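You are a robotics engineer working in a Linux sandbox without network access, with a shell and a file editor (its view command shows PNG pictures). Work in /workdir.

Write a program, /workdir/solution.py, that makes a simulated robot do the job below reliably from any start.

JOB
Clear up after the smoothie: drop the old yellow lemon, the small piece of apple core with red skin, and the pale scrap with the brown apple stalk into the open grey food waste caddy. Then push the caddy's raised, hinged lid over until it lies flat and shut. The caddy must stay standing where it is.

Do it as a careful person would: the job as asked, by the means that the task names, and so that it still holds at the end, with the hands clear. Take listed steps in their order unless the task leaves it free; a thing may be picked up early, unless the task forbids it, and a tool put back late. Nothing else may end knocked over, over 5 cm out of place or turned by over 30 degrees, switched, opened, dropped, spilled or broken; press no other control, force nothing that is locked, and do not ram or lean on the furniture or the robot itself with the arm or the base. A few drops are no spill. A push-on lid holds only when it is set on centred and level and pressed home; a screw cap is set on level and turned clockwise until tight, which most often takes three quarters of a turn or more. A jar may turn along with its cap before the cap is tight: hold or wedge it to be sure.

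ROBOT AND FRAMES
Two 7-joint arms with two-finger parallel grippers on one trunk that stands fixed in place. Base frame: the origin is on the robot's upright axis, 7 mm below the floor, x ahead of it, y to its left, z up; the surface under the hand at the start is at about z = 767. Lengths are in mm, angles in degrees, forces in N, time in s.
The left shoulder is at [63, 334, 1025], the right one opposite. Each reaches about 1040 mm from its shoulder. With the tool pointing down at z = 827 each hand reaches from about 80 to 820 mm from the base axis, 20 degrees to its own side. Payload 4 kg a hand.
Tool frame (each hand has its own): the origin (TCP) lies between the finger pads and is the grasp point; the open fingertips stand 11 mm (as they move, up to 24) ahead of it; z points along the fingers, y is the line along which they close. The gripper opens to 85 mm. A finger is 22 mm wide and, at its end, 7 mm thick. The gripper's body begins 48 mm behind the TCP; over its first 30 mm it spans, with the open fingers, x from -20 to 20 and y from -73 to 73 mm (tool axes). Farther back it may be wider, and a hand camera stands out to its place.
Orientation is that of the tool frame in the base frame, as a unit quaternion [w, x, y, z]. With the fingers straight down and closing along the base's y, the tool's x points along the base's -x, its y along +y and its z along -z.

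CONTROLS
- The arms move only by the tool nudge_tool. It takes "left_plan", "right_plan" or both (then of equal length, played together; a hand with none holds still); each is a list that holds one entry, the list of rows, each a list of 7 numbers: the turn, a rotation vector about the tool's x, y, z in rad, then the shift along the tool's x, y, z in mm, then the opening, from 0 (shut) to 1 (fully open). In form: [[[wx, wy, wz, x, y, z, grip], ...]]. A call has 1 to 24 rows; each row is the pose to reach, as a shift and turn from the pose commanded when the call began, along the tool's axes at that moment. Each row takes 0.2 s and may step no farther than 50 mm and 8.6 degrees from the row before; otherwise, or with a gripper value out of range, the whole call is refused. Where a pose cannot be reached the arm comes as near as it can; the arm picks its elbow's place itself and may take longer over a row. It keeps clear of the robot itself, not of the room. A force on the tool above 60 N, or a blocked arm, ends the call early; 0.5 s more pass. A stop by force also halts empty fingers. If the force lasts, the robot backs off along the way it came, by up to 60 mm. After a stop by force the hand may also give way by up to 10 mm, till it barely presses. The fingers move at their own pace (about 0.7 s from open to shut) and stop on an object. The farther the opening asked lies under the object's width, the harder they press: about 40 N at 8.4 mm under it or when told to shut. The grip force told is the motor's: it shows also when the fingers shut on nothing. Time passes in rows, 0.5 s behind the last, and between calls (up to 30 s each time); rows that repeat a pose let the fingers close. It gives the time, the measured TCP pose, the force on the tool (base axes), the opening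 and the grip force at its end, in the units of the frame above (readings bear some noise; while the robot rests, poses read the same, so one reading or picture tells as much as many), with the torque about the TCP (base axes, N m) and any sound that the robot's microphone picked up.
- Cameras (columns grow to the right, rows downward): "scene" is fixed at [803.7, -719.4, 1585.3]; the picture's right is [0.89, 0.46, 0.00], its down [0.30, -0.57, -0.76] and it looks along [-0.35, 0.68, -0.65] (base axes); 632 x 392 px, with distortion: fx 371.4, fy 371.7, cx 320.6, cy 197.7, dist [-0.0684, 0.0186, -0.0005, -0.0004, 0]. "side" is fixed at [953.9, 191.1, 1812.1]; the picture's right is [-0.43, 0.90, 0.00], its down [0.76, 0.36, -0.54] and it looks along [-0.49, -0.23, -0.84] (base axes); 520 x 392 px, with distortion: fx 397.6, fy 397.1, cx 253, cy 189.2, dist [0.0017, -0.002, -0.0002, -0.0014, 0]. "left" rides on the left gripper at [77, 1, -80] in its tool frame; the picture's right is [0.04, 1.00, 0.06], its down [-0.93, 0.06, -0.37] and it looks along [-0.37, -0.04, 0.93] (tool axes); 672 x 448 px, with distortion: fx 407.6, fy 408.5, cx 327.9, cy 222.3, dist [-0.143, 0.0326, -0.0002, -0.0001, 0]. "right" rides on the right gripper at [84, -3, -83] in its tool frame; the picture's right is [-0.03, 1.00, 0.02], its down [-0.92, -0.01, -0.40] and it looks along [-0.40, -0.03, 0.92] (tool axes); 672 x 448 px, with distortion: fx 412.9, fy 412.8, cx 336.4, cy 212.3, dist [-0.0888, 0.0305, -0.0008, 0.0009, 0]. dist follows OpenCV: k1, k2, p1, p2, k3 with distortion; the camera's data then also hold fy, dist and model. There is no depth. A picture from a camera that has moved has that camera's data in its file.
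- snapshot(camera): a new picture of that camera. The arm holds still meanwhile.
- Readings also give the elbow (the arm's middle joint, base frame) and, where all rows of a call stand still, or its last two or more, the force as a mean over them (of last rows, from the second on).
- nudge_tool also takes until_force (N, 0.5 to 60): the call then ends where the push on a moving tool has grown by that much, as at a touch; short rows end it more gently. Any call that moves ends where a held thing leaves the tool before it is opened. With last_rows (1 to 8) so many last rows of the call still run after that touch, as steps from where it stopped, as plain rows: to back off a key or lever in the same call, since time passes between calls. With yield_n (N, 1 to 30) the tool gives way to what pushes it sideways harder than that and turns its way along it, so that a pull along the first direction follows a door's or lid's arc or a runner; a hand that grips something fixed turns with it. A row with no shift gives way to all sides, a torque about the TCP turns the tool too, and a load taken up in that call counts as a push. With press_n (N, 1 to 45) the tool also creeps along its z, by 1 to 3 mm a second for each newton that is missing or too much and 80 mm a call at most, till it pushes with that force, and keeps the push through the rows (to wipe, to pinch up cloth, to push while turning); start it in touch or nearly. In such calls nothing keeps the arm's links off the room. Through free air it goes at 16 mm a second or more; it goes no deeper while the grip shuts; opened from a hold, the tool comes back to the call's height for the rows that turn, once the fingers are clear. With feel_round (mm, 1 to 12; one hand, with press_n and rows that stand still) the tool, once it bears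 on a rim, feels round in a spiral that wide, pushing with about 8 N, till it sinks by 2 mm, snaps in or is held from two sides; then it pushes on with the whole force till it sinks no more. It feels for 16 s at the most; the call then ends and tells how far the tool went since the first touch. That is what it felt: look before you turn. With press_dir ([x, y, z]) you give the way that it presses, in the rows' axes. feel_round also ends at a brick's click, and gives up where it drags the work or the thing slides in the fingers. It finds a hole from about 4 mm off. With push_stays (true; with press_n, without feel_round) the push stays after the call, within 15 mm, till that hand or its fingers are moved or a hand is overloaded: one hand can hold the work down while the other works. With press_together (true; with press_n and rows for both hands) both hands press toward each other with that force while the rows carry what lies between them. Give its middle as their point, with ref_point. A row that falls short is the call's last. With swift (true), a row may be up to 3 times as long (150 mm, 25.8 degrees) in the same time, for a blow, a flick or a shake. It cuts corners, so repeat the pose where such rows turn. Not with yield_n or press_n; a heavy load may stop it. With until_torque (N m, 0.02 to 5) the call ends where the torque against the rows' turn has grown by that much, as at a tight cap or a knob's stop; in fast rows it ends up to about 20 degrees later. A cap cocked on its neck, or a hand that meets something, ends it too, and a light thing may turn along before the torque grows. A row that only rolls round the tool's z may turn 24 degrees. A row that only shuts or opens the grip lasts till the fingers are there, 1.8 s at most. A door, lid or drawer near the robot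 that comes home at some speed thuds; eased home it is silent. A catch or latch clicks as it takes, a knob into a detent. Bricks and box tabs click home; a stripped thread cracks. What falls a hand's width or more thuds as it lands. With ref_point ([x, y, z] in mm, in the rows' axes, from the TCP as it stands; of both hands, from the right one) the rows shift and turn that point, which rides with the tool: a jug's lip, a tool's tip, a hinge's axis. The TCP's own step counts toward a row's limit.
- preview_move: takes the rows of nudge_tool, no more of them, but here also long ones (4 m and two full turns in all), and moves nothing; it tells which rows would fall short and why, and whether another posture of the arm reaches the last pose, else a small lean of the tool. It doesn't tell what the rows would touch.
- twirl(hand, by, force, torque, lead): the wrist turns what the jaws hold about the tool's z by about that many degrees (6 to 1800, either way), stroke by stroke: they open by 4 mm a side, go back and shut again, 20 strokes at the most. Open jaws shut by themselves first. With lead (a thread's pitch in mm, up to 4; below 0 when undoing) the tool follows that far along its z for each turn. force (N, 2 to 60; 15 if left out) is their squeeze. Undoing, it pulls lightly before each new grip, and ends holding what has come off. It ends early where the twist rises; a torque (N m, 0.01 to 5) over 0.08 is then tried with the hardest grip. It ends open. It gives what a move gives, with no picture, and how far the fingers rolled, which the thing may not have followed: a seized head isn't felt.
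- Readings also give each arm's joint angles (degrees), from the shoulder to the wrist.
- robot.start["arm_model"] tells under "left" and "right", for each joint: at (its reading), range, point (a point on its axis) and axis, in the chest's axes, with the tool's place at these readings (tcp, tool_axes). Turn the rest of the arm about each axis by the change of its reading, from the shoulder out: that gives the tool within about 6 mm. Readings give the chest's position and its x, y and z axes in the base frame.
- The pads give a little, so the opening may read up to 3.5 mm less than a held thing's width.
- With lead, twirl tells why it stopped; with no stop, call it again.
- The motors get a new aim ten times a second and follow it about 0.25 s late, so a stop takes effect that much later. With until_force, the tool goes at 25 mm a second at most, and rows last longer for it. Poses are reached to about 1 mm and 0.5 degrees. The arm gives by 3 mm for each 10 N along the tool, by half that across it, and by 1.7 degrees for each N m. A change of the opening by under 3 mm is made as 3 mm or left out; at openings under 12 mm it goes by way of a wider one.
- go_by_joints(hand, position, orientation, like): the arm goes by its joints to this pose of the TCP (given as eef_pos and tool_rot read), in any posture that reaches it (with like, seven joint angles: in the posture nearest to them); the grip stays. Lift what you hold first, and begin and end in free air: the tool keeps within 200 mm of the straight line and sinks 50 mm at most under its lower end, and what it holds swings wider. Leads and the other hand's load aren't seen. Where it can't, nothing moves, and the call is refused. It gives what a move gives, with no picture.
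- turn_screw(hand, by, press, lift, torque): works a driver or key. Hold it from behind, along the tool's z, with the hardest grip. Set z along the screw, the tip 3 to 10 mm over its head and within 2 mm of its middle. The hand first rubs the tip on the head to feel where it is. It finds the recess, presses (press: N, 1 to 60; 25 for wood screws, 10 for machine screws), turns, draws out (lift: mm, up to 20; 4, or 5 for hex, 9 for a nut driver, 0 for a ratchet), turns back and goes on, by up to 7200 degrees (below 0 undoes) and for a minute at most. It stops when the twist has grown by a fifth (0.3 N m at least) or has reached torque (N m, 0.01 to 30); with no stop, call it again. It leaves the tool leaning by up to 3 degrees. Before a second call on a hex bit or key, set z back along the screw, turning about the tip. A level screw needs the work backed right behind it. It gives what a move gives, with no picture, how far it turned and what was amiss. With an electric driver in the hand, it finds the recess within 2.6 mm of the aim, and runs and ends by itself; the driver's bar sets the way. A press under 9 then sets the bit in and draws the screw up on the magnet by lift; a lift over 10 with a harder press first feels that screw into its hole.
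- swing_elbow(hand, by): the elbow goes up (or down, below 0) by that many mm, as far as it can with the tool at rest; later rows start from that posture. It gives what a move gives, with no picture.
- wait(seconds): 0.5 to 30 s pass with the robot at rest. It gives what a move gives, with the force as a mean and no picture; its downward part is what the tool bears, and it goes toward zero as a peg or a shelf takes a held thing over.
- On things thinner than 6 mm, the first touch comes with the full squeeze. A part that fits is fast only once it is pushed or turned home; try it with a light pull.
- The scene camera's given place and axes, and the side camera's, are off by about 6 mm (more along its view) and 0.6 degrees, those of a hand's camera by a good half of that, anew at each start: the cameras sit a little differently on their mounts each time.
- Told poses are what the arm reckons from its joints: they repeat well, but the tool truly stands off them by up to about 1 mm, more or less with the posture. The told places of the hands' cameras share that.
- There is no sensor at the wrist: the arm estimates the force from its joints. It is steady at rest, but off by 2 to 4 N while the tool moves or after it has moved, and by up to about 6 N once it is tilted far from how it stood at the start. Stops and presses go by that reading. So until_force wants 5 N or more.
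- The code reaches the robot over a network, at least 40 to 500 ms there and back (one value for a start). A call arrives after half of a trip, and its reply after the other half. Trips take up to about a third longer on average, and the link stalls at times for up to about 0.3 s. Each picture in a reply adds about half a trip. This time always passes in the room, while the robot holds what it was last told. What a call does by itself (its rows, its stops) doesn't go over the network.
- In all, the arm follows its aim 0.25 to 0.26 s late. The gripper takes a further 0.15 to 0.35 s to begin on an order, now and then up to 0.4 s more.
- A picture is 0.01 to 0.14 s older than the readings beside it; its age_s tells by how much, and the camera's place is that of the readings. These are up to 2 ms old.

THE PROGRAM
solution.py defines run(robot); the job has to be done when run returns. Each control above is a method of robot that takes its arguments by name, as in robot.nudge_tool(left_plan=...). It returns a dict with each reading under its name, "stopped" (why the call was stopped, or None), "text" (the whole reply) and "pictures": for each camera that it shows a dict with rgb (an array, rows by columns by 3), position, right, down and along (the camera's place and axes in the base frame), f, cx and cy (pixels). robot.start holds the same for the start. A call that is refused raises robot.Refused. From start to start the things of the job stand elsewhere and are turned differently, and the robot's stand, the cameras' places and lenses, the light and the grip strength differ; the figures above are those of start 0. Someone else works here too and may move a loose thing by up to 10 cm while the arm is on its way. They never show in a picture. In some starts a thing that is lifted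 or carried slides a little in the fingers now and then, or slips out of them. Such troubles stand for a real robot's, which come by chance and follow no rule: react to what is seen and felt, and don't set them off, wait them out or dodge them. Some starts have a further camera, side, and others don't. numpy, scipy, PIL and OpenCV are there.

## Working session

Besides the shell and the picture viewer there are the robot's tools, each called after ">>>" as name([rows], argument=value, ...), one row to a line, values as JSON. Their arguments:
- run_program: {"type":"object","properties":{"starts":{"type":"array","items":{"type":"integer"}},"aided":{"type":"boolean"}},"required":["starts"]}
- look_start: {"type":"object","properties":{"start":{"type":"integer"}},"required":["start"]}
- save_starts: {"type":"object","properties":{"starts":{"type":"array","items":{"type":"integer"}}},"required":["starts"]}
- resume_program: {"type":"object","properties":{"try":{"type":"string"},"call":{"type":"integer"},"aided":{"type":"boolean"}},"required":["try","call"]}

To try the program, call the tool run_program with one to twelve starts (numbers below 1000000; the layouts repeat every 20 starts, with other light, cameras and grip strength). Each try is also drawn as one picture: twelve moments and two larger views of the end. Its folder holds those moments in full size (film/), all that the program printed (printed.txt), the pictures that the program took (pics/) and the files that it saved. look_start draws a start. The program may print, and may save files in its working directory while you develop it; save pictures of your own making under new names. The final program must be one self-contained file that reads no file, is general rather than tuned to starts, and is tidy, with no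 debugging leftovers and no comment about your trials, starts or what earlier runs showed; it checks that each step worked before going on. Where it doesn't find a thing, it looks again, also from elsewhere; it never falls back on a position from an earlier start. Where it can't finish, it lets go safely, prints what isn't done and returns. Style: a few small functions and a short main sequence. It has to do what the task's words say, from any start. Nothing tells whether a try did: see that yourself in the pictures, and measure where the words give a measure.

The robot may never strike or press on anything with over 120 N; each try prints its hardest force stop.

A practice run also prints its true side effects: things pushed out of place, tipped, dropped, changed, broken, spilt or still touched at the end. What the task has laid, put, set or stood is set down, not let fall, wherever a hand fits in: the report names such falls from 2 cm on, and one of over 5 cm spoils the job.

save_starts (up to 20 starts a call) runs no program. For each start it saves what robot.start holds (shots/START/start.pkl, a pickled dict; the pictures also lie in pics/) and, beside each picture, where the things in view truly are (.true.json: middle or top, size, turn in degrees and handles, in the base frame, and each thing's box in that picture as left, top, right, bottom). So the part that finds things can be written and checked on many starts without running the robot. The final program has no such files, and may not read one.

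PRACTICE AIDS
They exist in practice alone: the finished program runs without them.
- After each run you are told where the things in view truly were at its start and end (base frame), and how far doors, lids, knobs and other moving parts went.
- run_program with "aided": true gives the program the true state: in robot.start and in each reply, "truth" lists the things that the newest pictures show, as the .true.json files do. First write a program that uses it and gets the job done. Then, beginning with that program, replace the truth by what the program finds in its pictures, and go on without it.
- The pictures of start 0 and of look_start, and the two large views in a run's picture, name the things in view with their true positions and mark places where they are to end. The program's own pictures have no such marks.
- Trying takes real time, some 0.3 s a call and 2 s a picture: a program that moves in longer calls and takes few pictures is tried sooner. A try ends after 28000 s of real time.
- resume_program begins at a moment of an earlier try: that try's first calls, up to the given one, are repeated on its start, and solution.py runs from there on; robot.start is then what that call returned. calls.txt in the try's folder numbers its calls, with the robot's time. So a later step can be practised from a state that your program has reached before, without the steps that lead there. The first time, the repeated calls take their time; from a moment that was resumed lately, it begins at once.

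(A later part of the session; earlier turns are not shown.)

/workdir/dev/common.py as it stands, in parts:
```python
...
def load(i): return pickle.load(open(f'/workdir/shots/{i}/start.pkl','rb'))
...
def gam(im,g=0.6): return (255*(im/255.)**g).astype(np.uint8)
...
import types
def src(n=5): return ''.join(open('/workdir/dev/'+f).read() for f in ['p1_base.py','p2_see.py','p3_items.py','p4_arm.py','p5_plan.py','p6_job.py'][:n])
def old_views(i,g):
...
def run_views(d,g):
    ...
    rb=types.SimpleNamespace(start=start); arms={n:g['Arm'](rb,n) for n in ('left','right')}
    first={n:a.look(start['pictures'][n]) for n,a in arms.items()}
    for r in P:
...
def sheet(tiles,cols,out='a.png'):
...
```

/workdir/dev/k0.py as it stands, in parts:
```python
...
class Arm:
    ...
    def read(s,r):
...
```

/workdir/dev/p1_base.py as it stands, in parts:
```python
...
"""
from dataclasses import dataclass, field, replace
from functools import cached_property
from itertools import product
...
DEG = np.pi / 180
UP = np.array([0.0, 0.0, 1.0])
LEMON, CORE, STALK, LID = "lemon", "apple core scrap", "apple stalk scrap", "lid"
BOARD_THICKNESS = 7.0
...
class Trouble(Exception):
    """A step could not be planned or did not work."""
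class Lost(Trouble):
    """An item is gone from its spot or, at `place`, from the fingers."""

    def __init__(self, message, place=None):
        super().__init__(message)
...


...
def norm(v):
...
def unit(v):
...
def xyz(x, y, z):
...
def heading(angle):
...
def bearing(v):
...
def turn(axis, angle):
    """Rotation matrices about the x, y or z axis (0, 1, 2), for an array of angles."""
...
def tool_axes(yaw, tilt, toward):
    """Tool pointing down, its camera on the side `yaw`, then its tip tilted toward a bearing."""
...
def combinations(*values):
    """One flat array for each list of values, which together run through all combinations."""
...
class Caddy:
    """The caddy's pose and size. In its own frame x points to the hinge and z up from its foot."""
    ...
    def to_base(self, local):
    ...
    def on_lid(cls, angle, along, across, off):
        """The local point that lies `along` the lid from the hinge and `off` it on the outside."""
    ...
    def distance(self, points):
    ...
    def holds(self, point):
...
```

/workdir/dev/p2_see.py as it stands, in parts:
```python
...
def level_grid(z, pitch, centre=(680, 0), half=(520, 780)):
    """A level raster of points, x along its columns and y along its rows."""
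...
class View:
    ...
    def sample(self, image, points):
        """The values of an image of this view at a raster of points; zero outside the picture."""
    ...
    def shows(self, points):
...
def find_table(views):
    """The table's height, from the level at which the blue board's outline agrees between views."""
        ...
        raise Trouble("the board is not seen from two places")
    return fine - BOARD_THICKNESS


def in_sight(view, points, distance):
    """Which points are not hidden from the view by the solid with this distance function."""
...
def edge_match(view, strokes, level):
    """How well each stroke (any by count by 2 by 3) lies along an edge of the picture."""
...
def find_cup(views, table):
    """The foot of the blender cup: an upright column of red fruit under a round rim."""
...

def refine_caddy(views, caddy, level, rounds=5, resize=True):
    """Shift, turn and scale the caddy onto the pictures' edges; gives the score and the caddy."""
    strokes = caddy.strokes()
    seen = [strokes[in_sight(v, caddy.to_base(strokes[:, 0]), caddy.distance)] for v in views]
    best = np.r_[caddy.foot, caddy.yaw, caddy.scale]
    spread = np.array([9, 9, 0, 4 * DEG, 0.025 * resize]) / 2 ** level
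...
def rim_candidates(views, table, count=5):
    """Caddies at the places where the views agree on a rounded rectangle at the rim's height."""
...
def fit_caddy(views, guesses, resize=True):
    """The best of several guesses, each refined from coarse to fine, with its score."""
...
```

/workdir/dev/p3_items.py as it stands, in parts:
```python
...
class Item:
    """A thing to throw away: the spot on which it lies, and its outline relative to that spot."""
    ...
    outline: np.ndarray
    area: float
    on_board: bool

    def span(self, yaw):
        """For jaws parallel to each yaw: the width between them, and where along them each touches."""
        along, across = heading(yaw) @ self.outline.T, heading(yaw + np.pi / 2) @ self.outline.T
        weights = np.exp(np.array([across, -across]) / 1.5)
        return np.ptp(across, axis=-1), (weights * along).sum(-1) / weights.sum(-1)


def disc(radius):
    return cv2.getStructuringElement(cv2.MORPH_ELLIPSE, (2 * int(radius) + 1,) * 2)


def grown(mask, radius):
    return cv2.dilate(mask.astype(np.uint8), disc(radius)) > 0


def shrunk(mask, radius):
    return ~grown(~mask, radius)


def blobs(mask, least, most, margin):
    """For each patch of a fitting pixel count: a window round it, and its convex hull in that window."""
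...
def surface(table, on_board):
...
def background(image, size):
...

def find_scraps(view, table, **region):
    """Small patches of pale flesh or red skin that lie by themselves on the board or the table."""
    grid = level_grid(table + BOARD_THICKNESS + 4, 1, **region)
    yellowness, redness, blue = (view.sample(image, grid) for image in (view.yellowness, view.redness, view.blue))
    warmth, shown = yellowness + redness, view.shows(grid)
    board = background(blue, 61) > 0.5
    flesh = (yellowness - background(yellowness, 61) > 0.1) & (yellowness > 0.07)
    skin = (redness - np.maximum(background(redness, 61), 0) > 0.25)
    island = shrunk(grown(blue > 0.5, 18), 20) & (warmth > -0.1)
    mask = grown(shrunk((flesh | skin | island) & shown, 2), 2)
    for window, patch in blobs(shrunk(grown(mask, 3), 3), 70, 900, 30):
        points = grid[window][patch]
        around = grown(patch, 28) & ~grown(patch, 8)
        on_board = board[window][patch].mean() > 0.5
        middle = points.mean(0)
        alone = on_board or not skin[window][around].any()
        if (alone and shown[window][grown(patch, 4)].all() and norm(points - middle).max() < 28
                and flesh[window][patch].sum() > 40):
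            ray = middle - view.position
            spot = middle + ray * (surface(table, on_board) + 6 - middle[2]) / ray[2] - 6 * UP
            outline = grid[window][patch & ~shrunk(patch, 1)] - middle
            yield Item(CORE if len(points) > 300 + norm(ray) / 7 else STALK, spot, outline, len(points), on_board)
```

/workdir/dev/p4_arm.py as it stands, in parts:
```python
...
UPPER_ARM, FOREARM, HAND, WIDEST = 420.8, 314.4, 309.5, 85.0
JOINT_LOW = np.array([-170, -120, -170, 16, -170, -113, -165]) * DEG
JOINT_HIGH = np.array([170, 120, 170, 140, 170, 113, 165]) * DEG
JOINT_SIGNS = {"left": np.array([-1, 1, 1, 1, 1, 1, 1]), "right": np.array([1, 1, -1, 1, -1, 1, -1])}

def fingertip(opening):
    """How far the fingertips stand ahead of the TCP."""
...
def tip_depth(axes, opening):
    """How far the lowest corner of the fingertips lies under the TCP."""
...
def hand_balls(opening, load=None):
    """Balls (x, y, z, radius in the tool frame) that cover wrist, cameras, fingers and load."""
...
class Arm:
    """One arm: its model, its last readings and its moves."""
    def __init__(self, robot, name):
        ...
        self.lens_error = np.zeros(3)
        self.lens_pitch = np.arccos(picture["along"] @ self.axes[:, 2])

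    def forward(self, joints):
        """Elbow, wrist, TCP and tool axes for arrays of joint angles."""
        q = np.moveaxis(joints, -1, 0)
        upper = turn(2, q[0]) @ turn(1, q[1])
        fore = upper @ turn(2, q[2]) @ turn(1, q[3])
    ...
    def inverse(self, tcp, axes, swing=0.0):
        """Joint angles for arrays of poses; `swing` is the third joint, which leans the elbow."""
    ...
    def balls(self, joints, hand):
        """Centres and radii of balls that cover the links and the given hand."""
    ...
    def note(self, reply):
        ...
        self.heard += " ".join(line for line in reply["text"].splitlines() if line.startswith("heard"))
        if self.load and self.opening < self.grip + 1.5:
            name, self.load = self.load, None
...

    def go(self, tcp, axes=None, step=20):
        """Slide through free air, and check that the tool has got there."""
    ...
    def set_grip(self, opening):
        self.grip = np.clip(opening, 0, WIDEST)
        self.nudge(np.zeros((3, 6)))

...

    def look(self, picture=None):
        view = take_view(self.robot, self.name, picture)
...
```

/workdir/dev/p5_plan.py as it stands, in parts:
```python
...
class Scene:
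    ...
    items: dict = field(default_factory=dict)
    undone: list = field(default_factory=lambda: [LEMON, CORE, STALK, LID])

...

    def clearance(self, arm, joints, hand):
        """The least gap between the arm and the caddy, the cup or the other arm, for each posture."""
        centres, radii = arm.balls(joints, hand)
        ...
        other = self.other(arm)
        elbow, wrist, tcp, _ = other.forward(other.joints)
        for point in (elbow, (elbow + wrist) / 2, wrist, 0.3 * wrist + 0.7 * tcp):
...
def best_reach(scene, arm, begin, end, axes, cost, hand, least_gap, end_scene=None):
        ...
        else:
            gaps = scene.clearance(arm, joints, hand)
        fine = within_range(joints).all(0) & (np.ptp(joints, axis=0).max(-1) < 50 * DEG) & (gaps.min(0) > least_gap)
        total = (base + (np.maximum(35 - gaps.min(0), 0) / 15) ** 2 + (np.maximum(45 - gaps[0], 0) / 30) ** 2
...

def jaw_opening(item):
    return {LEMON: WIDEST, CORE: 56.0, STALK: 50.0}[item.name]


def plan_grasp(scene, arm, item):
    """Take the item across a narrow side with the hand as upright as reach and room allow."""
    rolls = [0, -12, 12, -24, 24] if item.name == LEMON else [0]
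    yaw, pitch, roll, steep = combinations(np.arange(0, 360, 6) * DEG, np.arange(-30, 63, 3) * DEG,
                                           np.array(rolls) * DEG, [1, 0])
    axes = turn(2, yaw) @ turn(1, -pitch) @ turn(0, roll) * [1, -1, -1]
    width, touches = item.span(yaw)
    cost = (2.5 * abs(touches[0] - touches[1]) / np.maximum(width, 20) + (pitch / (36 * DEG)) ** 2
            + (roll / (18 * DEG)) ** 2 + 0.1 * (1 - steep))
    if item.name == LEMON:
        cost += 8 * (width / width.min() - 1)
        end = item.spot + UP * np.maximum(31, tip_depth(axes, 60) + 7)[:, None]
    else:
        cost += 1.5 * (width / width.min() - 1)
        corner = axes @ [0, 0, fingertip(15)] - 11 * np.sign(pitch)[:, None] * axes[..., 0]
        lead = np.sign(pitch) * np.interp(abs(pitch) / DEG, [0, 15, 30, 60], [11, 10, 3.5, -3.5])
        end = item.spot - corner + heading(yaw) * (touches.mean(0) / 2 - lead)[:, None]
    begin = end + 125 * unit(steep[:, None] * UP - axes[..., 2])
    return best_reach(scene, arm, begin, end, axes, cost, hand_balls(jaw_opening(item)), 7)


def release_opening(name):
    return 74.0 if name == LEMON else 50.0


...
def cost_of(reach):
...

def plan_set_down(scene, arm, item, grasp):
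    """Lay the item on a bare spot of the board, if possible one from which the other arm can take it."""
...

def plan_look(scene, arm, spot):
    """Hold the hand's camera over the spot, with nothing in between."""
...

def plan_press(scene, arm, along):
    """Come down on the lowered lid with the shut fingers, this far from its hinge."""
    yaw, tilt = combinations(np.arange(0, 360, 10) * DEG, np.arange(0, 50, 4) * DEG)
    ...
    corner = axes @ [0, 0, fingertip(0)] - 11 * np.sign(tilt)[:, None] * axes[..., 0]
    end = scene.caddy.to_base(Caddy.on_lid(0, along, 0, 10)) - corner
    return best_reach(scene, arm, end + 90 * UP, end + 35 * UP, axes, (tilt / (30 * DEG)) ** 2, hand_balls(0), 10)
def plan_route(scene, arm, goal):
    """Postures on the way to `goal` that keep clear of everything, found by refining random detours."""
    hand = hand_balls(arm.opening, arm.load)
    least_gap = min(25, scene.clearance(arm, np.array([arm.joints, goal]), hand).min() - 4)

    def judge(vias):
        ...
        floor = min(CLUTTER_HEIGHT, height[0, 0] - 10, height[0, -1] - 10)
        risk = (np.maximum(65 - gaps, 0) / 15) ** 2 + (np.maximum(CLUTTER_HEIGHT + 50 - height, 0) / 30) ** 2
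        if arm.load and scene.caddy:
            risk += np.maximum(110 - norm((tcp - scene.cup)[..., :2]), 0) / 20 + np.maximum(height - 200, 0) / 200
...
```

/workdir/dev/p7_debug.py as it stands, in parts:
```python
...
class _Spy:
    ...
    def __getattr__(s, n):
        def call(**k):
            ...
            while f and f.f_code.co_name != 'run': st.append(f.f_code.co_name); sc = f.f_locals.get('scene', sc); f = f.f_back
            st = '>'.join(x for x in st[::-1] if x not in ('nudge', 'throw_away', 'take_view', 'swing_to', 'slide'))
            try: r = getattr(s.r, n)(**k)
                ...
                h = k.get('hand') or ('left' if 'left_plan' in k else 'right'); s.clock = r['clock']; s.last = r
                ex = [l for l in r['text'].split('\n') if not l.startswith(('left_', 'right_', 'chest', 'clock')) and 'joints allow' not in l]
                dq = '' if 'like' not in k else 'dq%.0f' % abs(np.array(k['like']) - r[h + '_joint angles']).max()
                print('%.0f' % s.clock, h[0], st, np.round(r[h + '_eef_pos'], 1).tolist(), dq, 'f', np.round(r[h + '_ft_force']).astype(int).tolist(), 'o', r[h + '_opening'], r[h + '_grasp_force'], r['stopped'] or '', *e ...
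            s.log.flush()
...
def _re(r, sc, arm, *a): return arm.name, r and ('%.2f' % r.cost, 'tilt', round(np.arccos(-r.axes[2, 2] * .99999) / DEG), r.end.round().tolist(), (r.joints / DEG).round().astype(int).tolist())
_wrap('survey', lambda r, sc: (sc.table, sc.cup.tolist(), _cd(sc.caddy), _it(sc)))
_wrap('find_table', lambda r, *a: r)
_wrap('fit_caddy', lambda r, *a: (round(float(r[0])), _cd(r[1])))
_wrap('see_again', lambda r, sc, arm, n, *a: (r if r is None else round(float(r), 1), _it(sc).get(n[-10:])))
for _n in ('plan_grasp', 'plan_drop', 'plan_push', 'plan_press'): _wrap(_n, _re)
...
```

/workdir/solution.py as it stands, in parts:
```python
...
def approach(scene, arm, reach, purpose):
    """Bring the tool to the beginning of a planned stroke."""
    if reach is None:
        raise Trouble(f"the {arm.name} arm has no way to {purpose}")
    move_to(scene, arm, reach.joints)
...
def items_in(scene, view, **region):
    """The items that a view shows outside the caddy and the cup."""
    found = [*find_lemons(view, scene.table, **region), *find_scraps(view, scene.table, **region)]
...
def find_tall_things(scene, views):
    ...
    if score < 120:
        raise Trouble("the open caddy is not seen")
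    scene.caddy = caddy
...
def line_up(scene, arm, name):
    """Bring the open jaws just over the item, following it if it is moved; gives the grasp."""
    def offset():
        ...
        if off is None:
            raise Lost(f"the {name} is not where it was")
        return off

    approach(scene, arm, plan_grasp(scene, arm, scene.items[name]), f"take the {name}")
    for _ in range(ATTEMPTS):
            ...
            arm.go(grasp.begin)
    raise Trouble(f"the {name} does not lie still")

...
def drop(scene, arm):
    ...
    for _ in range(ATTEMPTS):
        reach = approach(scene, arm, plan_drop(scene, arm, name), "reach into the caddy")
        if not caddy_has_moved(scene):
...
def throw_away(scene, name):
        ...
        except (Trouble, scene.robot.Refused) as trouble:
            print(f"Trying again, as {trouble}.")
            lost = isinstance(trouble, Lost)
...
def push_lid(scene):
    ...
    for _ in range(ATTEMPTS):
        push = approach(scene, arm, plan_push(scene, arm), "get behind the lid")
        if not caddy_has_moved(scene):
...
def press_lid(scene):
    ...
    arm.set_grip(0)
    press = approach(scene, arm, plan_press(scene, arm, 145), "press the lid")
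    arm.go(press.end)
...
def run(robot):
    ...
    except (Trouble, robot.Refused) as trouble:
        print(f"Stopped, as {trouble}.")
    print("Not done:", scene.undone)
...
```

View /workdir/dev/a.png

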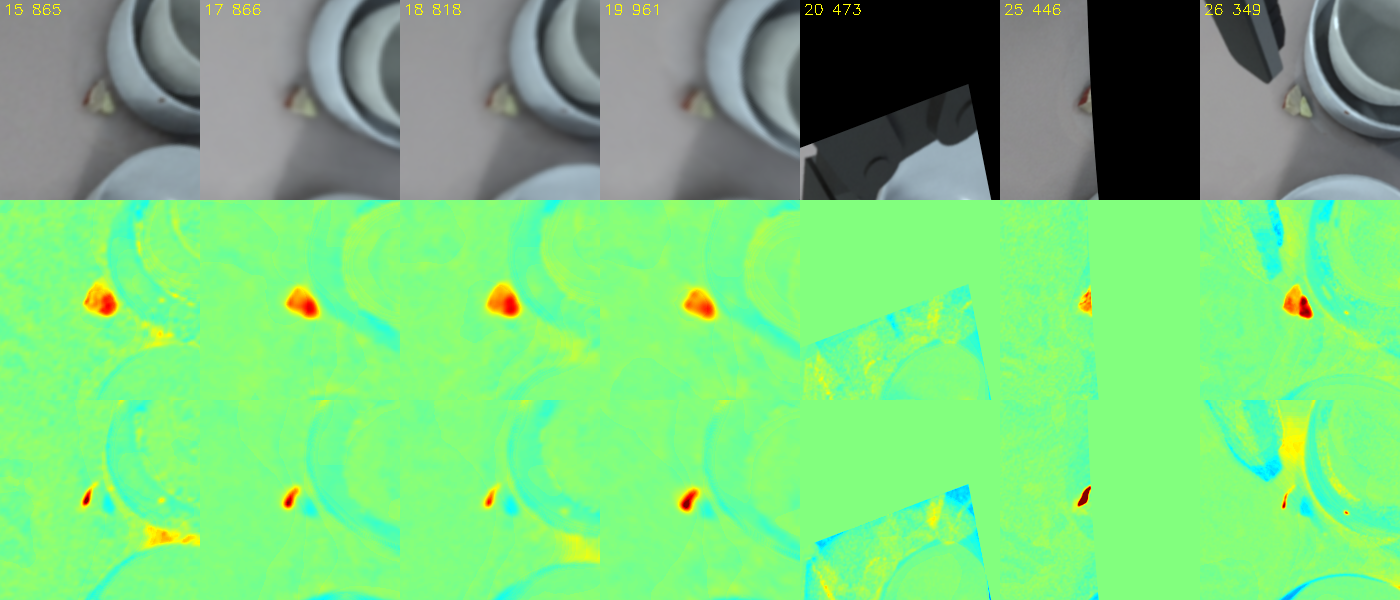

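```bash
cd /workdir/dev && python3 - <<'E'
def cut(s,a,b,new):
    i=s.index(a); j=s.index(b,i) if b else len(s); return s[:i]+new+s[j:]
s=open('p2_see.py').read()
s=s.replace("return fine - BOARD_THICKNESS\n","return fine - BOARD_THICKNESS / 2\n")
s=s.replace('''    strokes = caddy.strokes()
    seen = [strokes[in_sight(v, caddy.to_base(strokes[:, 0]), caddy.distance)] for v in views]
''','''    seen = [strokes_in_sight(view, caddy) for view in views]
''')
s=s.replace('''def refine_caddy(''','''def strokes_in_sight(view, caddy):
    strokes = caddy.strokes()
    return strokes[in_sight(view, caddy.to_base(strokes[:, 0]), caddy.distance)]


def refine_caddy(''')
s+='''def find_lid(views, caddy):
    """The lid's angle: the one at which the edges that should show are best borne out."""
    def score(angle):
        total = 0.0
        for view in views:
            strokes = caddy.to_base(strokes_in_sight(view, replace(caddy, lid=angle)))[None]
            total += ((edge_match(view, strokes, 1) - 0.35) * view.shows(strokes[:, :, 0])).sum()
        return total

    return max(np.arange(0, 110, 2.5) * DEG, key=score)


'''
open('p2_see.py','w').write(s)

s=open('p3_items.py').read()
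s=cut(s,'    area: float','def disc','''    area: float
    on_board: bool
    alone: bool = True

    def extremes(self, yaw):
        """The two outline points that jaws parallel to each yaw would touch."""
        across = heading(yaw + np.pi / 2) @ self.outline.T
        return self.outline[across.argmin(-1)], self.outline[across.argmax(-1)]

    def width(self, yaw):
        return np.ptp(heading(yaw + np.pi / 2) @ self.outline.T, axis=-1)

    @property
    def axis(self):
        """The yaw of the jaws between which the item is narrowest."""
        yaws = np.arange(0, 180, 2) * DEG
        weights = np.exp(-self.width(yaws) / 0.5)
        return np.angle((weights * np.exp(2j * yaws)).sum()) / 2


''')
s=cut(s,'def find_scraps',None,'''def find_scraps(view, table, **region):
    """Small patches of pale flesh and red skin on the board or the table."""
    grid = level_grid(table + BOARD_THICKNESS + 4, 1, **region)
    yellowness, redness, blue, bright = (view.sample(image, grid) for image in (
        view.yellowness, view.redness, view.blue, view.lightness > np.percentile(view.lightness, 70) - 1.2))
    shown, board = view.shows(grid), background(blue, 61) > 0.5
    flesh = (yellowness - background(yellowness, 61) > 0.08) & (yellowness > 0.06) & (bright > 0.5)
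    skin = redness - np.maximum(background(redness, 61), 0) > 0.2
    island = shrunk(grown(blue > 0.5, 18), 20) & (yellowness + redness > -0.15)
    mask = grown(shrunk((flesh | skin | island) & shown, 2), 2)
    for window, patch in blobs(shrunk(grown(mask, 3), 3), 70, 900, 45):
        points = grid[window][patch]
        middle = points.mean(0)
        if shown[window][grown(patch, 3)].all() and norm(points - middle).max() < 28 and flesh[window][patch].sum() > 40:
            on_board = board[window][patch].mean() > 0.3
            around = grown(patch, 40) & ~grown(patch, 10)
            alone = mask[window][around].sum() < 40 and shown[window][around].mean() > 0.8
            ray = middle - view.position
            spot = middle + ray * (surface(table, on_board) + 5 - middle[2]) / ray[2] - 5 * UP
            outline = grid[window][patch & ~shrunk(patch, 1)] - middle
            yield Item(CORE if len(points) > 330 else STALK, spot, outline, len(points), on_board, alone)


''')
open('p3_items.py','w').write(s)

s=open('p4_arm.py').read()
s=cut(s,'        if self.load and self.opening','    def go(self','''        if self.load and self.squeeze < 2:
            name, self.load = self.load, None
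            raise Lost(f"the {name} slipped out of the fingers", self.tcp)
        return reply["stopped"]

    def nudge(self, rows, **options):
        plan = [[[*map(float, row), float(self.grip / WIDEST)] for row in rows]]
        return self.note(self.robot.nudge_tool(**{f"{self.name}_plan": plan}, **options))

    def rows_to(self, tcp, axes):
        return np.hstack([Rotation.from_matrix(self.axes.T @ axes).as_rotvec(), (tcp - self.tcp) @ self.axes])

    def slide(self, tcp, axes=None, step=20, **options):
        """Move the tool along a straight line; gives the reason if the move was stopped."""
        row = self.rows_to(tcp, self.axes if axes is None else axes)
        count = int(np.clip(np.ceil(max(norm(row[3:]) / step, norm(row[:3]) / (5 * DEG))), 1, 24))
        return self.nudge(np.linspace(0, row, count + 1)[1:], **options)

''')
s=cut(s,'        self.nudge(np.zeros((3, 6)))','    def look(','''        self.nudge(np.zeros((2, 6)))

    def grip_gently(self, widest, narrowest):
        """Shut the jaws in small steps till they hold without crushing; tells whether they do."""
        self.set_grip(widest)
        while self.squeeze < HOLDING_FORCE and self.opening > narrowest and self.grip > 0:
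            if self.squeeze > 6:  # the jaws make a step under 3 mm only by way of a wider opening
                self.set_grip(self.grip + 3.2)
                self.grip -= 1.6
            self.set_grip(self.grip - 3.2)
        return self.squeeze >= HOLDING_FORCE and self.opening > narrowest

    def swing_to(self, joints):
        """Go straight through joint space, in pieces short enough for the tool to stay on course."""
        pieces = int(np.ceil(max(abs(joints - self.joints)[:6].max() / (50 * DEG), 1)))
        for between in np.linspace(self.joints, joints, pieces + 1)[1:]:
            _, _, tcp, axes = self.forward(np.linspace(self.joints, between, 25)[1:])
            try:
                stopped = self.note(self.robot.go_by_joints(
                    hand=self.name, position=tcp[-1].tolist(), like=(between * JOINT_SIGNS[self.name] / DEG).tolist(),
                    orientation=np.roll(Rotation.from_matrix(axes[-1]).as_quat(), 1).tolist()))
            except self.robot.Refused:
                stopped = self.nudge(self.rows_to(tcp, axes))
            if stopped:
                raise Trouble(stopped)

''')
s=s.replace("JOINT_LOW =","HOLDING_FORCE = 16.0\nJOINT_LOW =",1)
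open('p4_arm.py','w').write(s)

s=open('p5_plan.py').read()
s=cut(s,'def jaw_opening','def release_opening','''def jaw_opening(item):
    return WIDEST if item.name == LEMON else 56.0


def plan_grasp(scene, arm, item):
    """Take the item across its narrow side, or else end to end, with the hand as upright as it can be."""
    rolls = [0, -12, 12, -24, 24] if item.name == LEMON else [0]
    twist, pitch, roll, steep = combinations(np.arange(0, 360, 5) * DEG, np.arange(-30, 63, 3) * DEG,
                                             np.array(rolls) * DEG, [1, 0])
    yaw, askew = item.axis + twist, np.arcsin(abs(np.sin(twist))) / DEG
    axes = turn(2, yaw) @ turn(1, -pitch) @ turn(0, roll) * [1, -1, -1]
    cost = (askew / {LEMON: 12, CORE: 10, STALK: 20}[item.name]) ** 2
    middle = np.mean(item.extremes(yaw), 0)
    if item.name == LEMON:
        end = item.spot + UP * np.maximum(30, tip_depth(axes, 60) + 7)[:, None]
    else:
        cost = np.minimum(cost, 9 + ((90 - askew) / 10) ** 2)
        # the fingertips' lowest corner goes to the scrap's middle; an upright hand is centred on it
        corner = axes @ [0, 0, fingertip(15)] - 11 * np.sign(pitch)[:, None] * axes[..., 0]
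        behind = np.sign(pitch) * np.interp(abs(pitch) / DEG, [0, 10, 20, 35, 50], [11, 6, 1, -1, -2.5])
        behind += (askew < 45) * (middle * heading(yaw)).sum(-1)
        end = item.spot + middle - corner - heading(yaw) * behind[:, None]
    cost += (pitch / (36 * DEG)) ** 2 + (roll / (18 * DEG)) ** 2 + 0.1 * (1 - steep)
    begin = end + 125 * unit(steep[:, None] * UP - axes[..., 2])
    return best_reach(scene, arm, begin, end, axes, cost, hand_balls(jaw_opening(item)), 7)


''')
s=cut(s,'def plan_set_down','def plan_look','''def plan_set_down(scene, arm, item, grasp, next_arm):
    """Lay the item on a bare spot of the board, placed and turned to suit the arm that takes it next."""
    spots = scene.board
    for other in scene.items.values():
        if other.name != item.name:
            spots = spots[norm(spots - other.spot) > 75]
    awkward = norm(spots - next_arm.shoulder) + 2 * np.maximum(110 - scene.distance(spots + 150 * UP), 0)
    plans, tried = [], []
    for spot in spots[np.argsort(awkward)]:
        if len(tried) > 2 and plans or any(norm(spot - t) < 40 for t in tried):
            continue
        tried.append(spot)
        angle = np.arange(-180, 180, 10) * DEG
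        askew = np.sin(bearing(grasp.axes[:, 0]) + angle - bearing(spot - next_arm.shoulder))
        end = spot + turn(2, angle) @ (grasp.end - item.spot)
        reach = best_reach(scene, arm, end + 30 * UP, end, turn(2, angle) @ grasp.axes, 4 * askew ** 2,
                           hand_balls(jaw_opening(item)), 12)
        if reach:
            laid = replace(item, spot=spot, outline=item.outline @ grasp.axes @ reach.axes.T, on_board=True)
            plans.append((reach.cost + cost_of(plan_grasp(scene, next_arm, laid)), reach, laid))
    if not plans:
        raise Trouble("no bare spot on the board is within reach")
    return min(plans, key=lambda plan: plan[0])[1:]


''')
s=s.replace('''        risk = (np.maximum(65 - gaps, 0) / 15) ** 2 + (np.maximum(CLUTTER_HEIGHT + 50 - height, 0) / 30) ** 2
        if arm.load and scene.caddy:''','''        cruise = min(CLUTTER_HEIGHT + 40, max(height[0, 0], height[0, -1]))
        risk = (np.maximum(65 - gaps, 0) / 15) ** 2 + (np.maximum(cruise - height, 0) / 30) ** 2
        if arm.load:''')
s=s.replace('''    def clearance(self, arm, joints, hand):
        """The least gap between the arm and the caddy, the cup or the other arm, for each posture."""''','''    def clearance(self, arm, joints, hand, other_joints=None):
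        """For each posture, the arm's least gap to caddy, cup and other arm (waiting, unless told otherwise)."""''')
s=s.replace("other.forward(other.joints)","other.forward(other.lookouts[-1] if other_joints is None else other_joints)")
s=s.replace('''    hand = hand_balls(arm.opening, arm.load)
    least_gap = min(25, scene.clearance(arm, np.array([arm.joints, goal]), hand).min() - 4)''','''    hand, other_joints = hand_balls(arm.opening, arm.load), scene.other(arm).joints
    least_gap = min(25, scene.clearance(arm, np.array([arm.joints, goal]), hand, other_joints).min() - 4)''')
s=s.replace('''        gaps = scene.clearance(arm, joints, hand)
        _, wrist''','''        gaps = scene.clearance(arm, joints, hand, other_joints)
        _, wrist''')
s=s.replace('''def plan_press(scene, arm, along):
    """Come down on the lowered lid with the shut fingers, this far from its hinge."""''','''def plan_press(scene, arm):
    """Come down on the lowered lid, near its catch but over the caddy's foot, so that nothing tips."""''').replace("Caddy.on_lid(0, along, 0, 10)","Caddy.on_lid(0, 145, 0, 10)")
open('p5_plan.py','w').write(s)

s=open('p4_arm.py').read()
s=s.replace('''self.axes[:, 2])

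    def forward''','''self.axes[:, 2])
        x, y, z, inward, slant = np.transpose(LOOKOUTS)
        yaw = -self.side * inward * DEG
        self.lookouts = self.inverse(xyz(x, y * self.side, z), tool_axes(yaw, self.lens_pitch + slant * DEG, yaw))

    def forward''')
s=s.replace("JOINT_SIGNS =","""# Where a hand goes to look: x, y to its own side, z, inward turn and slant of its view. It waits at the last.
LOOKOUTS = [(390, 190, 1340, 5, 8), (560, 90, 1330, 0, 18), (400, 540, 1340, 28, 18)]
JOINT_SIGNS =""",1)
open('p4_arm.py','w').write(s)

s=open('p1_base.py').read()
s=s.replace('''    """An item is gone from its spot or, at `place`, from the fingers."""

    def __init__(self, message, place=None):''','''    """An item is gone from the place where it lay or was held."""

    def __init__(self, message, place):''')
open('p1_base.py','w').write(s)
E
cat > p6_job.py <<'E'
# ---------------------------------------------------------------- moving and looking around

ATTEMPTS = 8


def move_to(scene, arm, joints):
    here, there = (arm.balls(q, hand_balls(WIDEST))[0] for q in (arm.joints, joints))
    if norm(there - here).max() > 20:
        for posture in plan_route(scene, arm, joints):
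            arm.swing_to(posture)


def approach(scene, arm, reach, purpose):
    """Bring the tool to the beginning of a planned stroke."""
    if reach is None:
        raise Trouble(f"the {arm.name} arm has no way to {purpose}")
    move_to(scene, arm, reach.joints)
    arm.go(reach.begin, reach.axes)
    return reach


def withdraw(scene):
    """Draw both hands back to where they wait, and open them if they are empty."""
    for arm in sorted(scene.arms, key=lambda a: a.tcp[2]):
        if arm.tcp[2] < scene.table + 70:
            if not arm.load and arm.grip < 45:
                arm.set_grip(45)
            arm.slide(arm.tcp + 50 * unit(UP - arm.axes[:, 2]))
        move_to(scene, arm, arm.lookouts[-1])
        if not arm.load and arm.grip < WIDEST:
            arm.set_grip(WIDEST)


def tour(scene, arm):
    """The arm's views from all its lookouts."""
    views = []
    for lookout in arm.lookouts:
        move_to(scene, arm, lookout)
        views.append(arm.look())
    return views


def items_in(scene, view, **region):
    """The items that a view shows outside the caddy and the cup."""
    finders = (find_lemons, find_scraps) if view.on_hand else (find_lemons,)
    return [item for find in finders for item in find(view, scene.table, **region) if not scene.caddy.holds(item.spot)
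            and in_sight(view, item.spot + item.outline, scene.distance).mean() > 0.7]


def note_items(scene, views):
    """Keep the sightings that most views bear out. Off the board, a scrap counts only while one is missing."""
    found = [item for view in views for item in items_in(scene, view)]
    groups = [[i for i in found if norm(i.spot - item.spot) < 15 and (i.name == LEMON) == (item.name == LEMON)]
              for item in found]
    kept = []
    for group in sorted(groups, key=lambda g: -sum(1 + 2 * i.on_board for i in g)):
        item = sorted(group, key=lambda i: i.area)[len(group) // 2]
        sure = item.name == LEMON or any(i.on_board for i in group) or sum(i.alone for i in group) > 1
        if sure and all(norm(item.spot - k.spot) > 22 for k in kept):
            kept.append(item)
    wanted = [name for name in (CORE, STALK) if name in scene.undone]
    scraps = [item for item in kept if item.name != LEMON]
    scraps = sorted(scraps[:len(wanted)] + [i for i in scraps[len(wanted):2] if i.on_board], key=lambda i: -i.area)
    names = (CORE, STALK) if len(scraps) == 2 else wanted if len(wanted) == 1 else [i.name for i in scraps]
    scene.items = {name: replace(item, name=name) for name, item in zip(names, scraps)}
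    scene.items.update((LEMON, item) for item in kept[::-1] if item.name == LEMON)


def take_stock(scene, views=None):
    """Find the cup, the caddy and the items in the given views, or else in new ones from all lookouts."""
    views = (views or [view for arm in scene.arms for view in tour(scene, arm)]) + [take_view(scene.robot, "scene")]
    scene.cup = find_cup(views, scene.table)
    score, caddy = fit_caddy(views, rim_candidates(views, scene.table) + [scene.caddy] * bool(scene.caddy))
    if score < 100:
        raise Trouble("the open caddy is not seen")
    scene.caddy = caddy
    note_items(scene, views)


def survey(scene):
    """Lift both hands over everything, and find the table and all that stands on it."""
    views = {arm: [arm.look(scene.robot.start["pictures"][arm.name])] for arm in scene.arms}
    for arm in scene.arms:
        arm.slide(xyz(*arm.tcp[:2], max(arm.tcp[2], scene.table + TALLEST + 40)))
    withdraw(scene)
    for arm in scene.arms:
        views[arm] += tour(scene, arm)
        arm.calibrate(views[arm])
    views = sum(views.values(), [])
    scene.table = find_table(views)
    grid = level_grid(surface(scene.table, True), 5)
    scene.board = grid[shrunk(grown(sum(view.sample(view.blue, grid) for view in views) > 1.5, 5), 12)]
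    take_stock(scene, views)


def caddy_has_moved(scene):
    """Check the caddy's place in new pictures from where the cameras are."""
    views, old = [arm.look() for arm in scene.arms] + [take_view(scene.robot, "scene")], scene.caddy
    guesses = [replace(old, foot=c.foot, yaw=c.yaw) for c in rim_candidates(views, scene.table)
               if norm(c.foot - old.foot) < 150 and np.cos(c.yaw - old.yaw) > 0.7]
    _, new = fit_caddy(views, [old, *guesses], resize=False)
    return norm(new.foot - old.foot) > 15 or np.cos(new.yaw - old.yaw) < np.cos(8 * DEG)


def approach_caddy(scene, arm, plan, purpose):
    """Go to the beginning of a stroke at the caddy; if the caddy has been moved, find it and plan anew."""
    reach = approach(scene, arm, plan(scene, arm), purpose)
    if caddy_has_moved(scene):
        move_to(scene, arm, arm.lookouts[-1])
        take_stock(scene, tour(scene, scene.other(arm)) + [arm.look()])
        reach = approach(scene, arm, plan(scene, arm), purpose)
    return reach


def sight_near(scene, arm, name, spot):
    """The item as a new picture shows it near the spot, or None."""
    rivals = [i.spot for i in scene.items.values() if i.name != name]
    found = [i for i in items_in(scene, arm.look(), centre=spot[:2], half=(200, 200))
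             if (i.name == LEMON) == (name == LEMON) and all(norm(i.spot - rival) > 18 for rival in rivals)
             and (i.on_board or i.alone or norm(i.spot - spot) < 20)]
    return replace(min(found, key=lambda i: norm(i.spot - spot) + 60 * (i.name != name)), name=name) if found else None


def search(scene, name, last_place):
    """Look for an item from all lookouts, then closely round its last place; tells whether it is found."""
    take_stock(scene)
    for spot in xyz(*last_place[:2], scene.table) + [0 * UP, *heading(np.arange(0, 360, 60) * DEG) * 200]:
        looks = {arm: plan_look(scene, arm, spot) for arm in scene.arms if name not in scene.items}
        if any(looks.values()):
            arm = min(looks, key=lambda a: cost_of(looks[a]))
            approach(scene, arm, looks[arm], "look")
            item = sight_near(scene, arm, name, spot)
            scene.items.update({name: item} if item else {})
            withdraw(scene)
    return name in scene.items


# ---------------------------------------------------------------- throwing things away

def line_up(scene, arm, name):
    """Bring the open jaws just over the item, following it if it is moved; gives the grasp."""
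    def look_again():
        old = scene.items[name]
        new = sight_near(scene, arm, name, old.spot)
        if new is None:
            raise Lost(f"the {name} is not where it was", old.spot)
        scene.items[name] = new
        return new.spot - old.spot

    shift = None
    for _ in range(ATTEMPTS):
        grasp = approach(scene, arm, plan_grasp(scene, arm, scene.items[name]), f"take the {name}")
        if shift is None or norm(shift) > 20:
            shift = look_again()
            continue
        arm.grip = min(jaw_opening(scene.items[name]) + 10, WIDEST)
        arm.go(grasp.end + (70 if name == LEMON else 40) * unit(grasp.begin - grasp.end))
        shift = look_again()
        if norm(shift) < 9:
            return replace(grasp, end=grasp.end + shift)
        arm.go(grasp.begin)
    raise Trouble(f"the {name} does not lie still")


def pick_up(scene, arm, name, choosy):
    """Take the item and lift it a little; gives the grasp as it was made."""
    grasp = line_up(scene, arm, name)
    width = scene.items[name].width(bearing(grasp.axes[:, 0]))
    if name == LEMON:
        arm.slide(grasp.end, grasp.axes, step=5, until_force=8)
    else:
        arm.grip = max(width + 16, 34)
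        arm.slide(grasp.end + 20 * UP, grasp.axes, step=5, until_force=8)
        arm.slide(grasp.end - 14 * UP, grasp.axes, step=2, until_force=6)
    if norm(arm.tcp - grasp.end) > 12:
        raise Trouble(f"the fingers did not come down beside the {name}")
    if not arm.grip_gently(width + 3, max((0.8 * width - 2) * (1 if choosy and name != STALK else 0.5), 4.5)):
        raise Trouble(f"the fingers got no good hold of the {name}")
    grasp, arm.load = replace(grasp, end=arm.tcp), name
    arm.go(arm.tcp + 10 * UP, step=2)
    arm.go(grasp.end + 0.25 * (grasp.begin - grasp.end), step=8)
    return grasp


def release(arm):
    opening, arm.load = max(release_opening(arm.load), arm.opening + 14), None
    arm.set_grip(opening)


def set_down(scene, arm, item, grasp, next_arm):
    reach, laid = plan_set_down(scene, arm, item, grasp, next_arm)
    if not item.on_board:
        move_to(scene, arm, grasp.joints)
    approach(scene, arm, reach, f"set down the {item.name}")
    arm.slide(reach.end - 4 * UP, step=2, until_force=5)
    release(arm)
    scene.items[item.name] = laid


def drop(scene, arm):
    reach = approach_caddy(scene, arm, partial(plan_drop, name=arm.load), "reach into the caddy")
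    if arm.slide(reach.end, step=7, until_force=8):
        arm.slide(arm.tcp + 15 * UP)
    scene.items.pop(arm.load, None)
    scene.undone.discard(arm.load)
    release(arm)
    arm.slide(reach.begin)


def carry(scene, name, attempt):
    """Take the item to the caddy or, if it lies awkwardly, to a place from which that is easier."""
    grasps = {arm: cost_of(plan_grasp(scene, arm, scene.items[name])) for arm in scene.arms}
    drops = {arm: cost_of(plan_drop(scene, arm, name)) for arm in scene.arms}
    taker, dropper = min(grasps, key=grasps.get), min(drops, key=drops.get)
    single = min(scene.arms, key=lambda arm: grasps[arm] + drops[arm])
    direct = grasps[single] + drops[single] < 0.4 * grasps[taker] + drops[dropper] + 2.2 + 0.5 * attempt
    arm = single if direct else taker
    grasp = pick_up(scene, arm, name, choosy=direct and attempt < ATTEMPTS / 2)
    item = scene.items[name]
    try:
        if direct:
            arm.go(grasp.begin)
            drop(scene, arm)
    finally:
        if arm.load:
            set_down(scene, arm, item, grasp, dropper)


def throw_away(scene, name):
    """Get the item into the caddy, finding and taking it again if it is moved or slips."""
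    last_place = scene.board.mean(0)
    for attempt in range(ATTEMPTS):
        if name not in scene.undone or name not in scene.items and not search(scene, name, last_place):
            return
        try:
            carry(scene, name, attempt)
        except (Trouble, scene.robot.Refused) as trouble:
            print(f"Trying again, as {trouble}.")
            if isinstance(trouble, Lost):
                scene.items.pop(name, None)
                last_place = trouble.place
        withdraw(scene)


def clear_up(scene):
    """Throw the items away in their order, and look that none is left lying."""
    for _ in range(2):
        for name in (LEMON, CORE, STALK):
            throw_away(scene, name)
        take_stock(scene)
        scene.undone.update(scene.items)
        if not scene.items:
            return


# ---------------------------------------------------------------- the lid

def push_lid(scene):
    """Push the lid over its balance, and see how far it has gone."""
    arm = min(scene.arms, key=lambda a: cost_of(plan_push(scene, a)))
    arm.set_grip(0)
    push = approach_caddy(scene, arm, plan_push, "get behind the lid")
    arm.slide(push.end, step=6, until_force=10)
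    arm.slide(push.begin)
    withdraw(scene)
    nearer = min(scene.arms, key=lambda a: norm(a.shoulder - scene.caddy.foot))
    scene.caddy.lid = find_lid(tour(scene, nearer), scene.caddy)


def press_lid(scene):
    """Press the lowered lid ever harder till its catch clicks; tells whether it has."""
    arm = min(scene.arms, key=lambda a: cost_of(plan_press(scene, a)))
    arm.set_grip(0)
    press = approach(scene, arm, plan_press(scene, arm), "press the lid")
    arm.go(press.end)
    touched = arm.slide(press.end - 50 * UP, step=2, until_force=6)
    for force in (10, 16, 24, 33, 44) if touched else ():
        arm.nudge(np.zeros((8, 6)), press_n=force, press_dir=(-UP @ arm.axes).tolist())
        if any("click" in a.heard for a in scene.arms):
            scene.undone.discard(LID)
            break
    arm.slide(press.begin)
    withdraw(scene)


def shut_lid(scene):
    for _ in range(ATTEMPTS // 2):
        if scene.caddy.lid > 12 * DEG:
            push_lid(scene)
        elif LID in scene.undone:
            press_lid(scene)


# ---------------------------------------------------------------- the job

def let_go(scene):
    """After a failure, lower what a hand still holds onto what lies under it, and draw the hands back."""
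    with suppress(Trouble, scene.robot.Refused):
        for arm in scene.arms:
            if arm.load:
                start = arm.tcp
                arm.slide(xyz(*start[:2], scene.table), until_force=6)
                release(arm)
                arm.slide(start)
        withdraw(scene)


def run(robot):
    scene = Scene(robot, [Arm(robot, "left"), Arm(robot, "right")])
    try:
        survey(scene)
        clear_up(scene)
        shut_lid(scene)
    except (Trouble, robot.Refused) as trouble:
        print(f"Stopped, as {trouble}.")
        let_go(scene)
    for name in sorted(scene.undone):
        print("Not done: the lid is not known to be shut." if name == LID else
              f"Not done: the {name} is not known to be in the caddy.")
E
sed -i 's/from functools import cached_property/from functools import cached_property, partial/; s/^from dataclasses/from contextlib import suppress\nfrom dataclasses/' p1_base.py
sed -i 's/undone: list = field(default_factory=lambda: \[LEMON, CORE, STALK, LID\])/undone: set = field(default_factory=lambda: {LEMON, CORE, STALK, LID})/' p5_plan.py
python3 - <<'E'
s=open('/workdir/dev/p7_debug.py').read()
s=s.replace("_wrap('survey', lambda r, sc:","_wrap('take_stock', lambda r, sc, *a:")
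s=s.replace("_wrap('see_again', lambda r, sc, arm, n, *a: (r if r is None else round(float(r), 1), _it(sc).get(n[-10:])))",
"_wrap('sight_near', lambda r, *a: r and (r.name[-10:], r.spot.round(1).tolist(), int(r.area), 'axis', round(r.axis / DEG), 'w %.1f' % r.width(r.axis)))\n_wrap('find_lid', lambda r, *a: round(r / DEG, 1))\n_wrap('plan_set_down', lambda r, *a: _re(r[0], *a))")
s=s.replace("r['stopped'] or '', *ex","*ex").replace("ex = [l for l","ex = [l[:90] for l")
s=s.replace("'take_view', 'swing_to', 'slide')","'take_view', 'swing_to', 'slide', 'clear_up', 'carry', 'shut_lid', 'look', 'look_again')")
open('/workdir/dev/p7_debug.py','w').write(s)
E
./build.sh; cat > t_items.py <<'E'
import sys,time
from common import *
exec(src(6))
G=pickle.load(open('gt.pkl','rb')); tiles=[]
for i in range(20):
    g,T=G[i]; W=old_views(i,globals()); T=dict(T,**views(i+40)[1])
    sc=Scene(None,None,g[4],find_cup(list(W.values()),g[4]),Caddy(xyz(g[0],g[1],g[4]),g[2],g[3]))
    good={n:[] for n in (LEMON,CORE,STALK)}; bad=0; t=time.time(); cache={}
    for n,v in W.items():
        cache[v]=items_in(sc,v)
        for it in cache[v]:
            m=[k for k in good if norm(it.spot[:2]-T[k]['centre'][:2])<25]
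            if m: good[m[0]].append(int(it.area))
            elif it.alone or it.on_board:
                bad+=1; gr=level_grid(it.spot[2]+6,1,it.spot[:2],(51,51))[:100,:100]; im=gam(np.clip(v.sample(v.rgb,gr),0,255)); cv2.putText(im,f'{i} {n} {it.name[6:8]} {"B"*int(it.on_board)}',(1,10),0,.35,(255,255,0)); tiles.append(im)
    keep=items_in; items_in=lambda s,v:cache[v]; note_items(sc,list(W.values())); items_in=keep
    print(i,[(len(x),min(x),int(np.median(x)),max(x)) for x in good.values()],bad,[int(norm(it.spot[:2]-T[n]['centre'][:2])) for n,it in sc.items.items()],round(find_lid([W['R1'],W['R2']],sc.caddy)/DEG))
sheet(tiles,16)
E
python3 t_items.py
```

```text
1223 ../solution.py
0 [(8, 2547, 2897, 3475), (6, 461, 518, 608), (7, 213, 221, 278)] 5 [9, 11, 2] 0
1 [(6, 2894, 3278, 3711), (7, 421, 456, 490), (5, 194, 217, 224)] 0 [1, 15, 16] 0
2 [(8, 2432, 3186, 3498), (8, 530, 581, 665), (6, 193, 214, 299)] 0 [6, 10, 4] 82
3 [(8, 2980, 3241, 3429), (7, 447, 567, 684), (7, 212, 225, 262)] 1 [3, 11, 3] 85
4 [(6, 3458, 3763, 4861), (8, 352, 454, 538), (6, 175, 220, 258)] 0 [10, 9, 4] 88
5 [(6, 3703, 3888, 4354), (4, 574, 595, 618), (6, 153, 167, 172)] 0 [4, 8, 10] 85
6 [(9, 2731, 2818, 3512), (6, 336, 427, 494), (4, 151, 173, 195)] 0 [6, 10, 4] 85
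7 [(9, 2717, 3147, 3483), (5, 500, 614, 732), (7, 231, 278, 339)] 2 [12, 18, 6] 0
8 [(10, 2872, 3665, 3992), (6, 584, 652, 808), (7, 224, 243, 292)] 3 [15, 12, 8] 85
9 [(8, 2875, 3164, 4002), (7, 175, 489, 576), (7, 116, 263, 321)] 0 [9, 18, 5] 0
10 [(3, 3367, 3588, 3953), (5, 461, 504, 551), (7, 182, 212, 284)] 1 [2, 15, 5] 0
11 [(10, 2446, 2973, 3419), (5, 537, 582, 690), (5, 253, 295, 365)] 0 [9, 15, 6] 0
12 [(9, 2847, 3551, 3858), (6, 377, 409, 423), (5, 220, 237, 354)] 0 [8, 14, 8] 0
13 [(4, 2864, 3395, 3814), (4, 482, 616, 779), (6, 213, 276, 362)] 10 [5, 10, 2] 0
14 [(9, 3372, 4068, 5151), (5, 442, 470, 506), (5, 237, 261, 319)] 3 [3, 14, 5] 0
15 [(3, 3587, 3637, 3816), (5, 630, 705, 793), (7, 230, 285, 350)] 1 [13, 17, 0] 0
16 [(11, 2719, 3098, 3440), (7, 376, 432, 475), (4, 181, 186, 204)] 2 [8, 10, 3] 0
17 [(6, 2724, 3736, 4033), (6, 508, 620, 752), (6, 230, 252, 282)] 1 [8, 12, 6] 85
18 [(5, 3547, 3952, 4043), (4, 516, 599, 659), (5, 243, 251, 282)] 2 [13, 14, 12] 85
19 [(5, 2432, 2792, 2982), (7, 390, 428, 459), (5, 186, 202, 244)] 0 [1, 10, 3] 0
```

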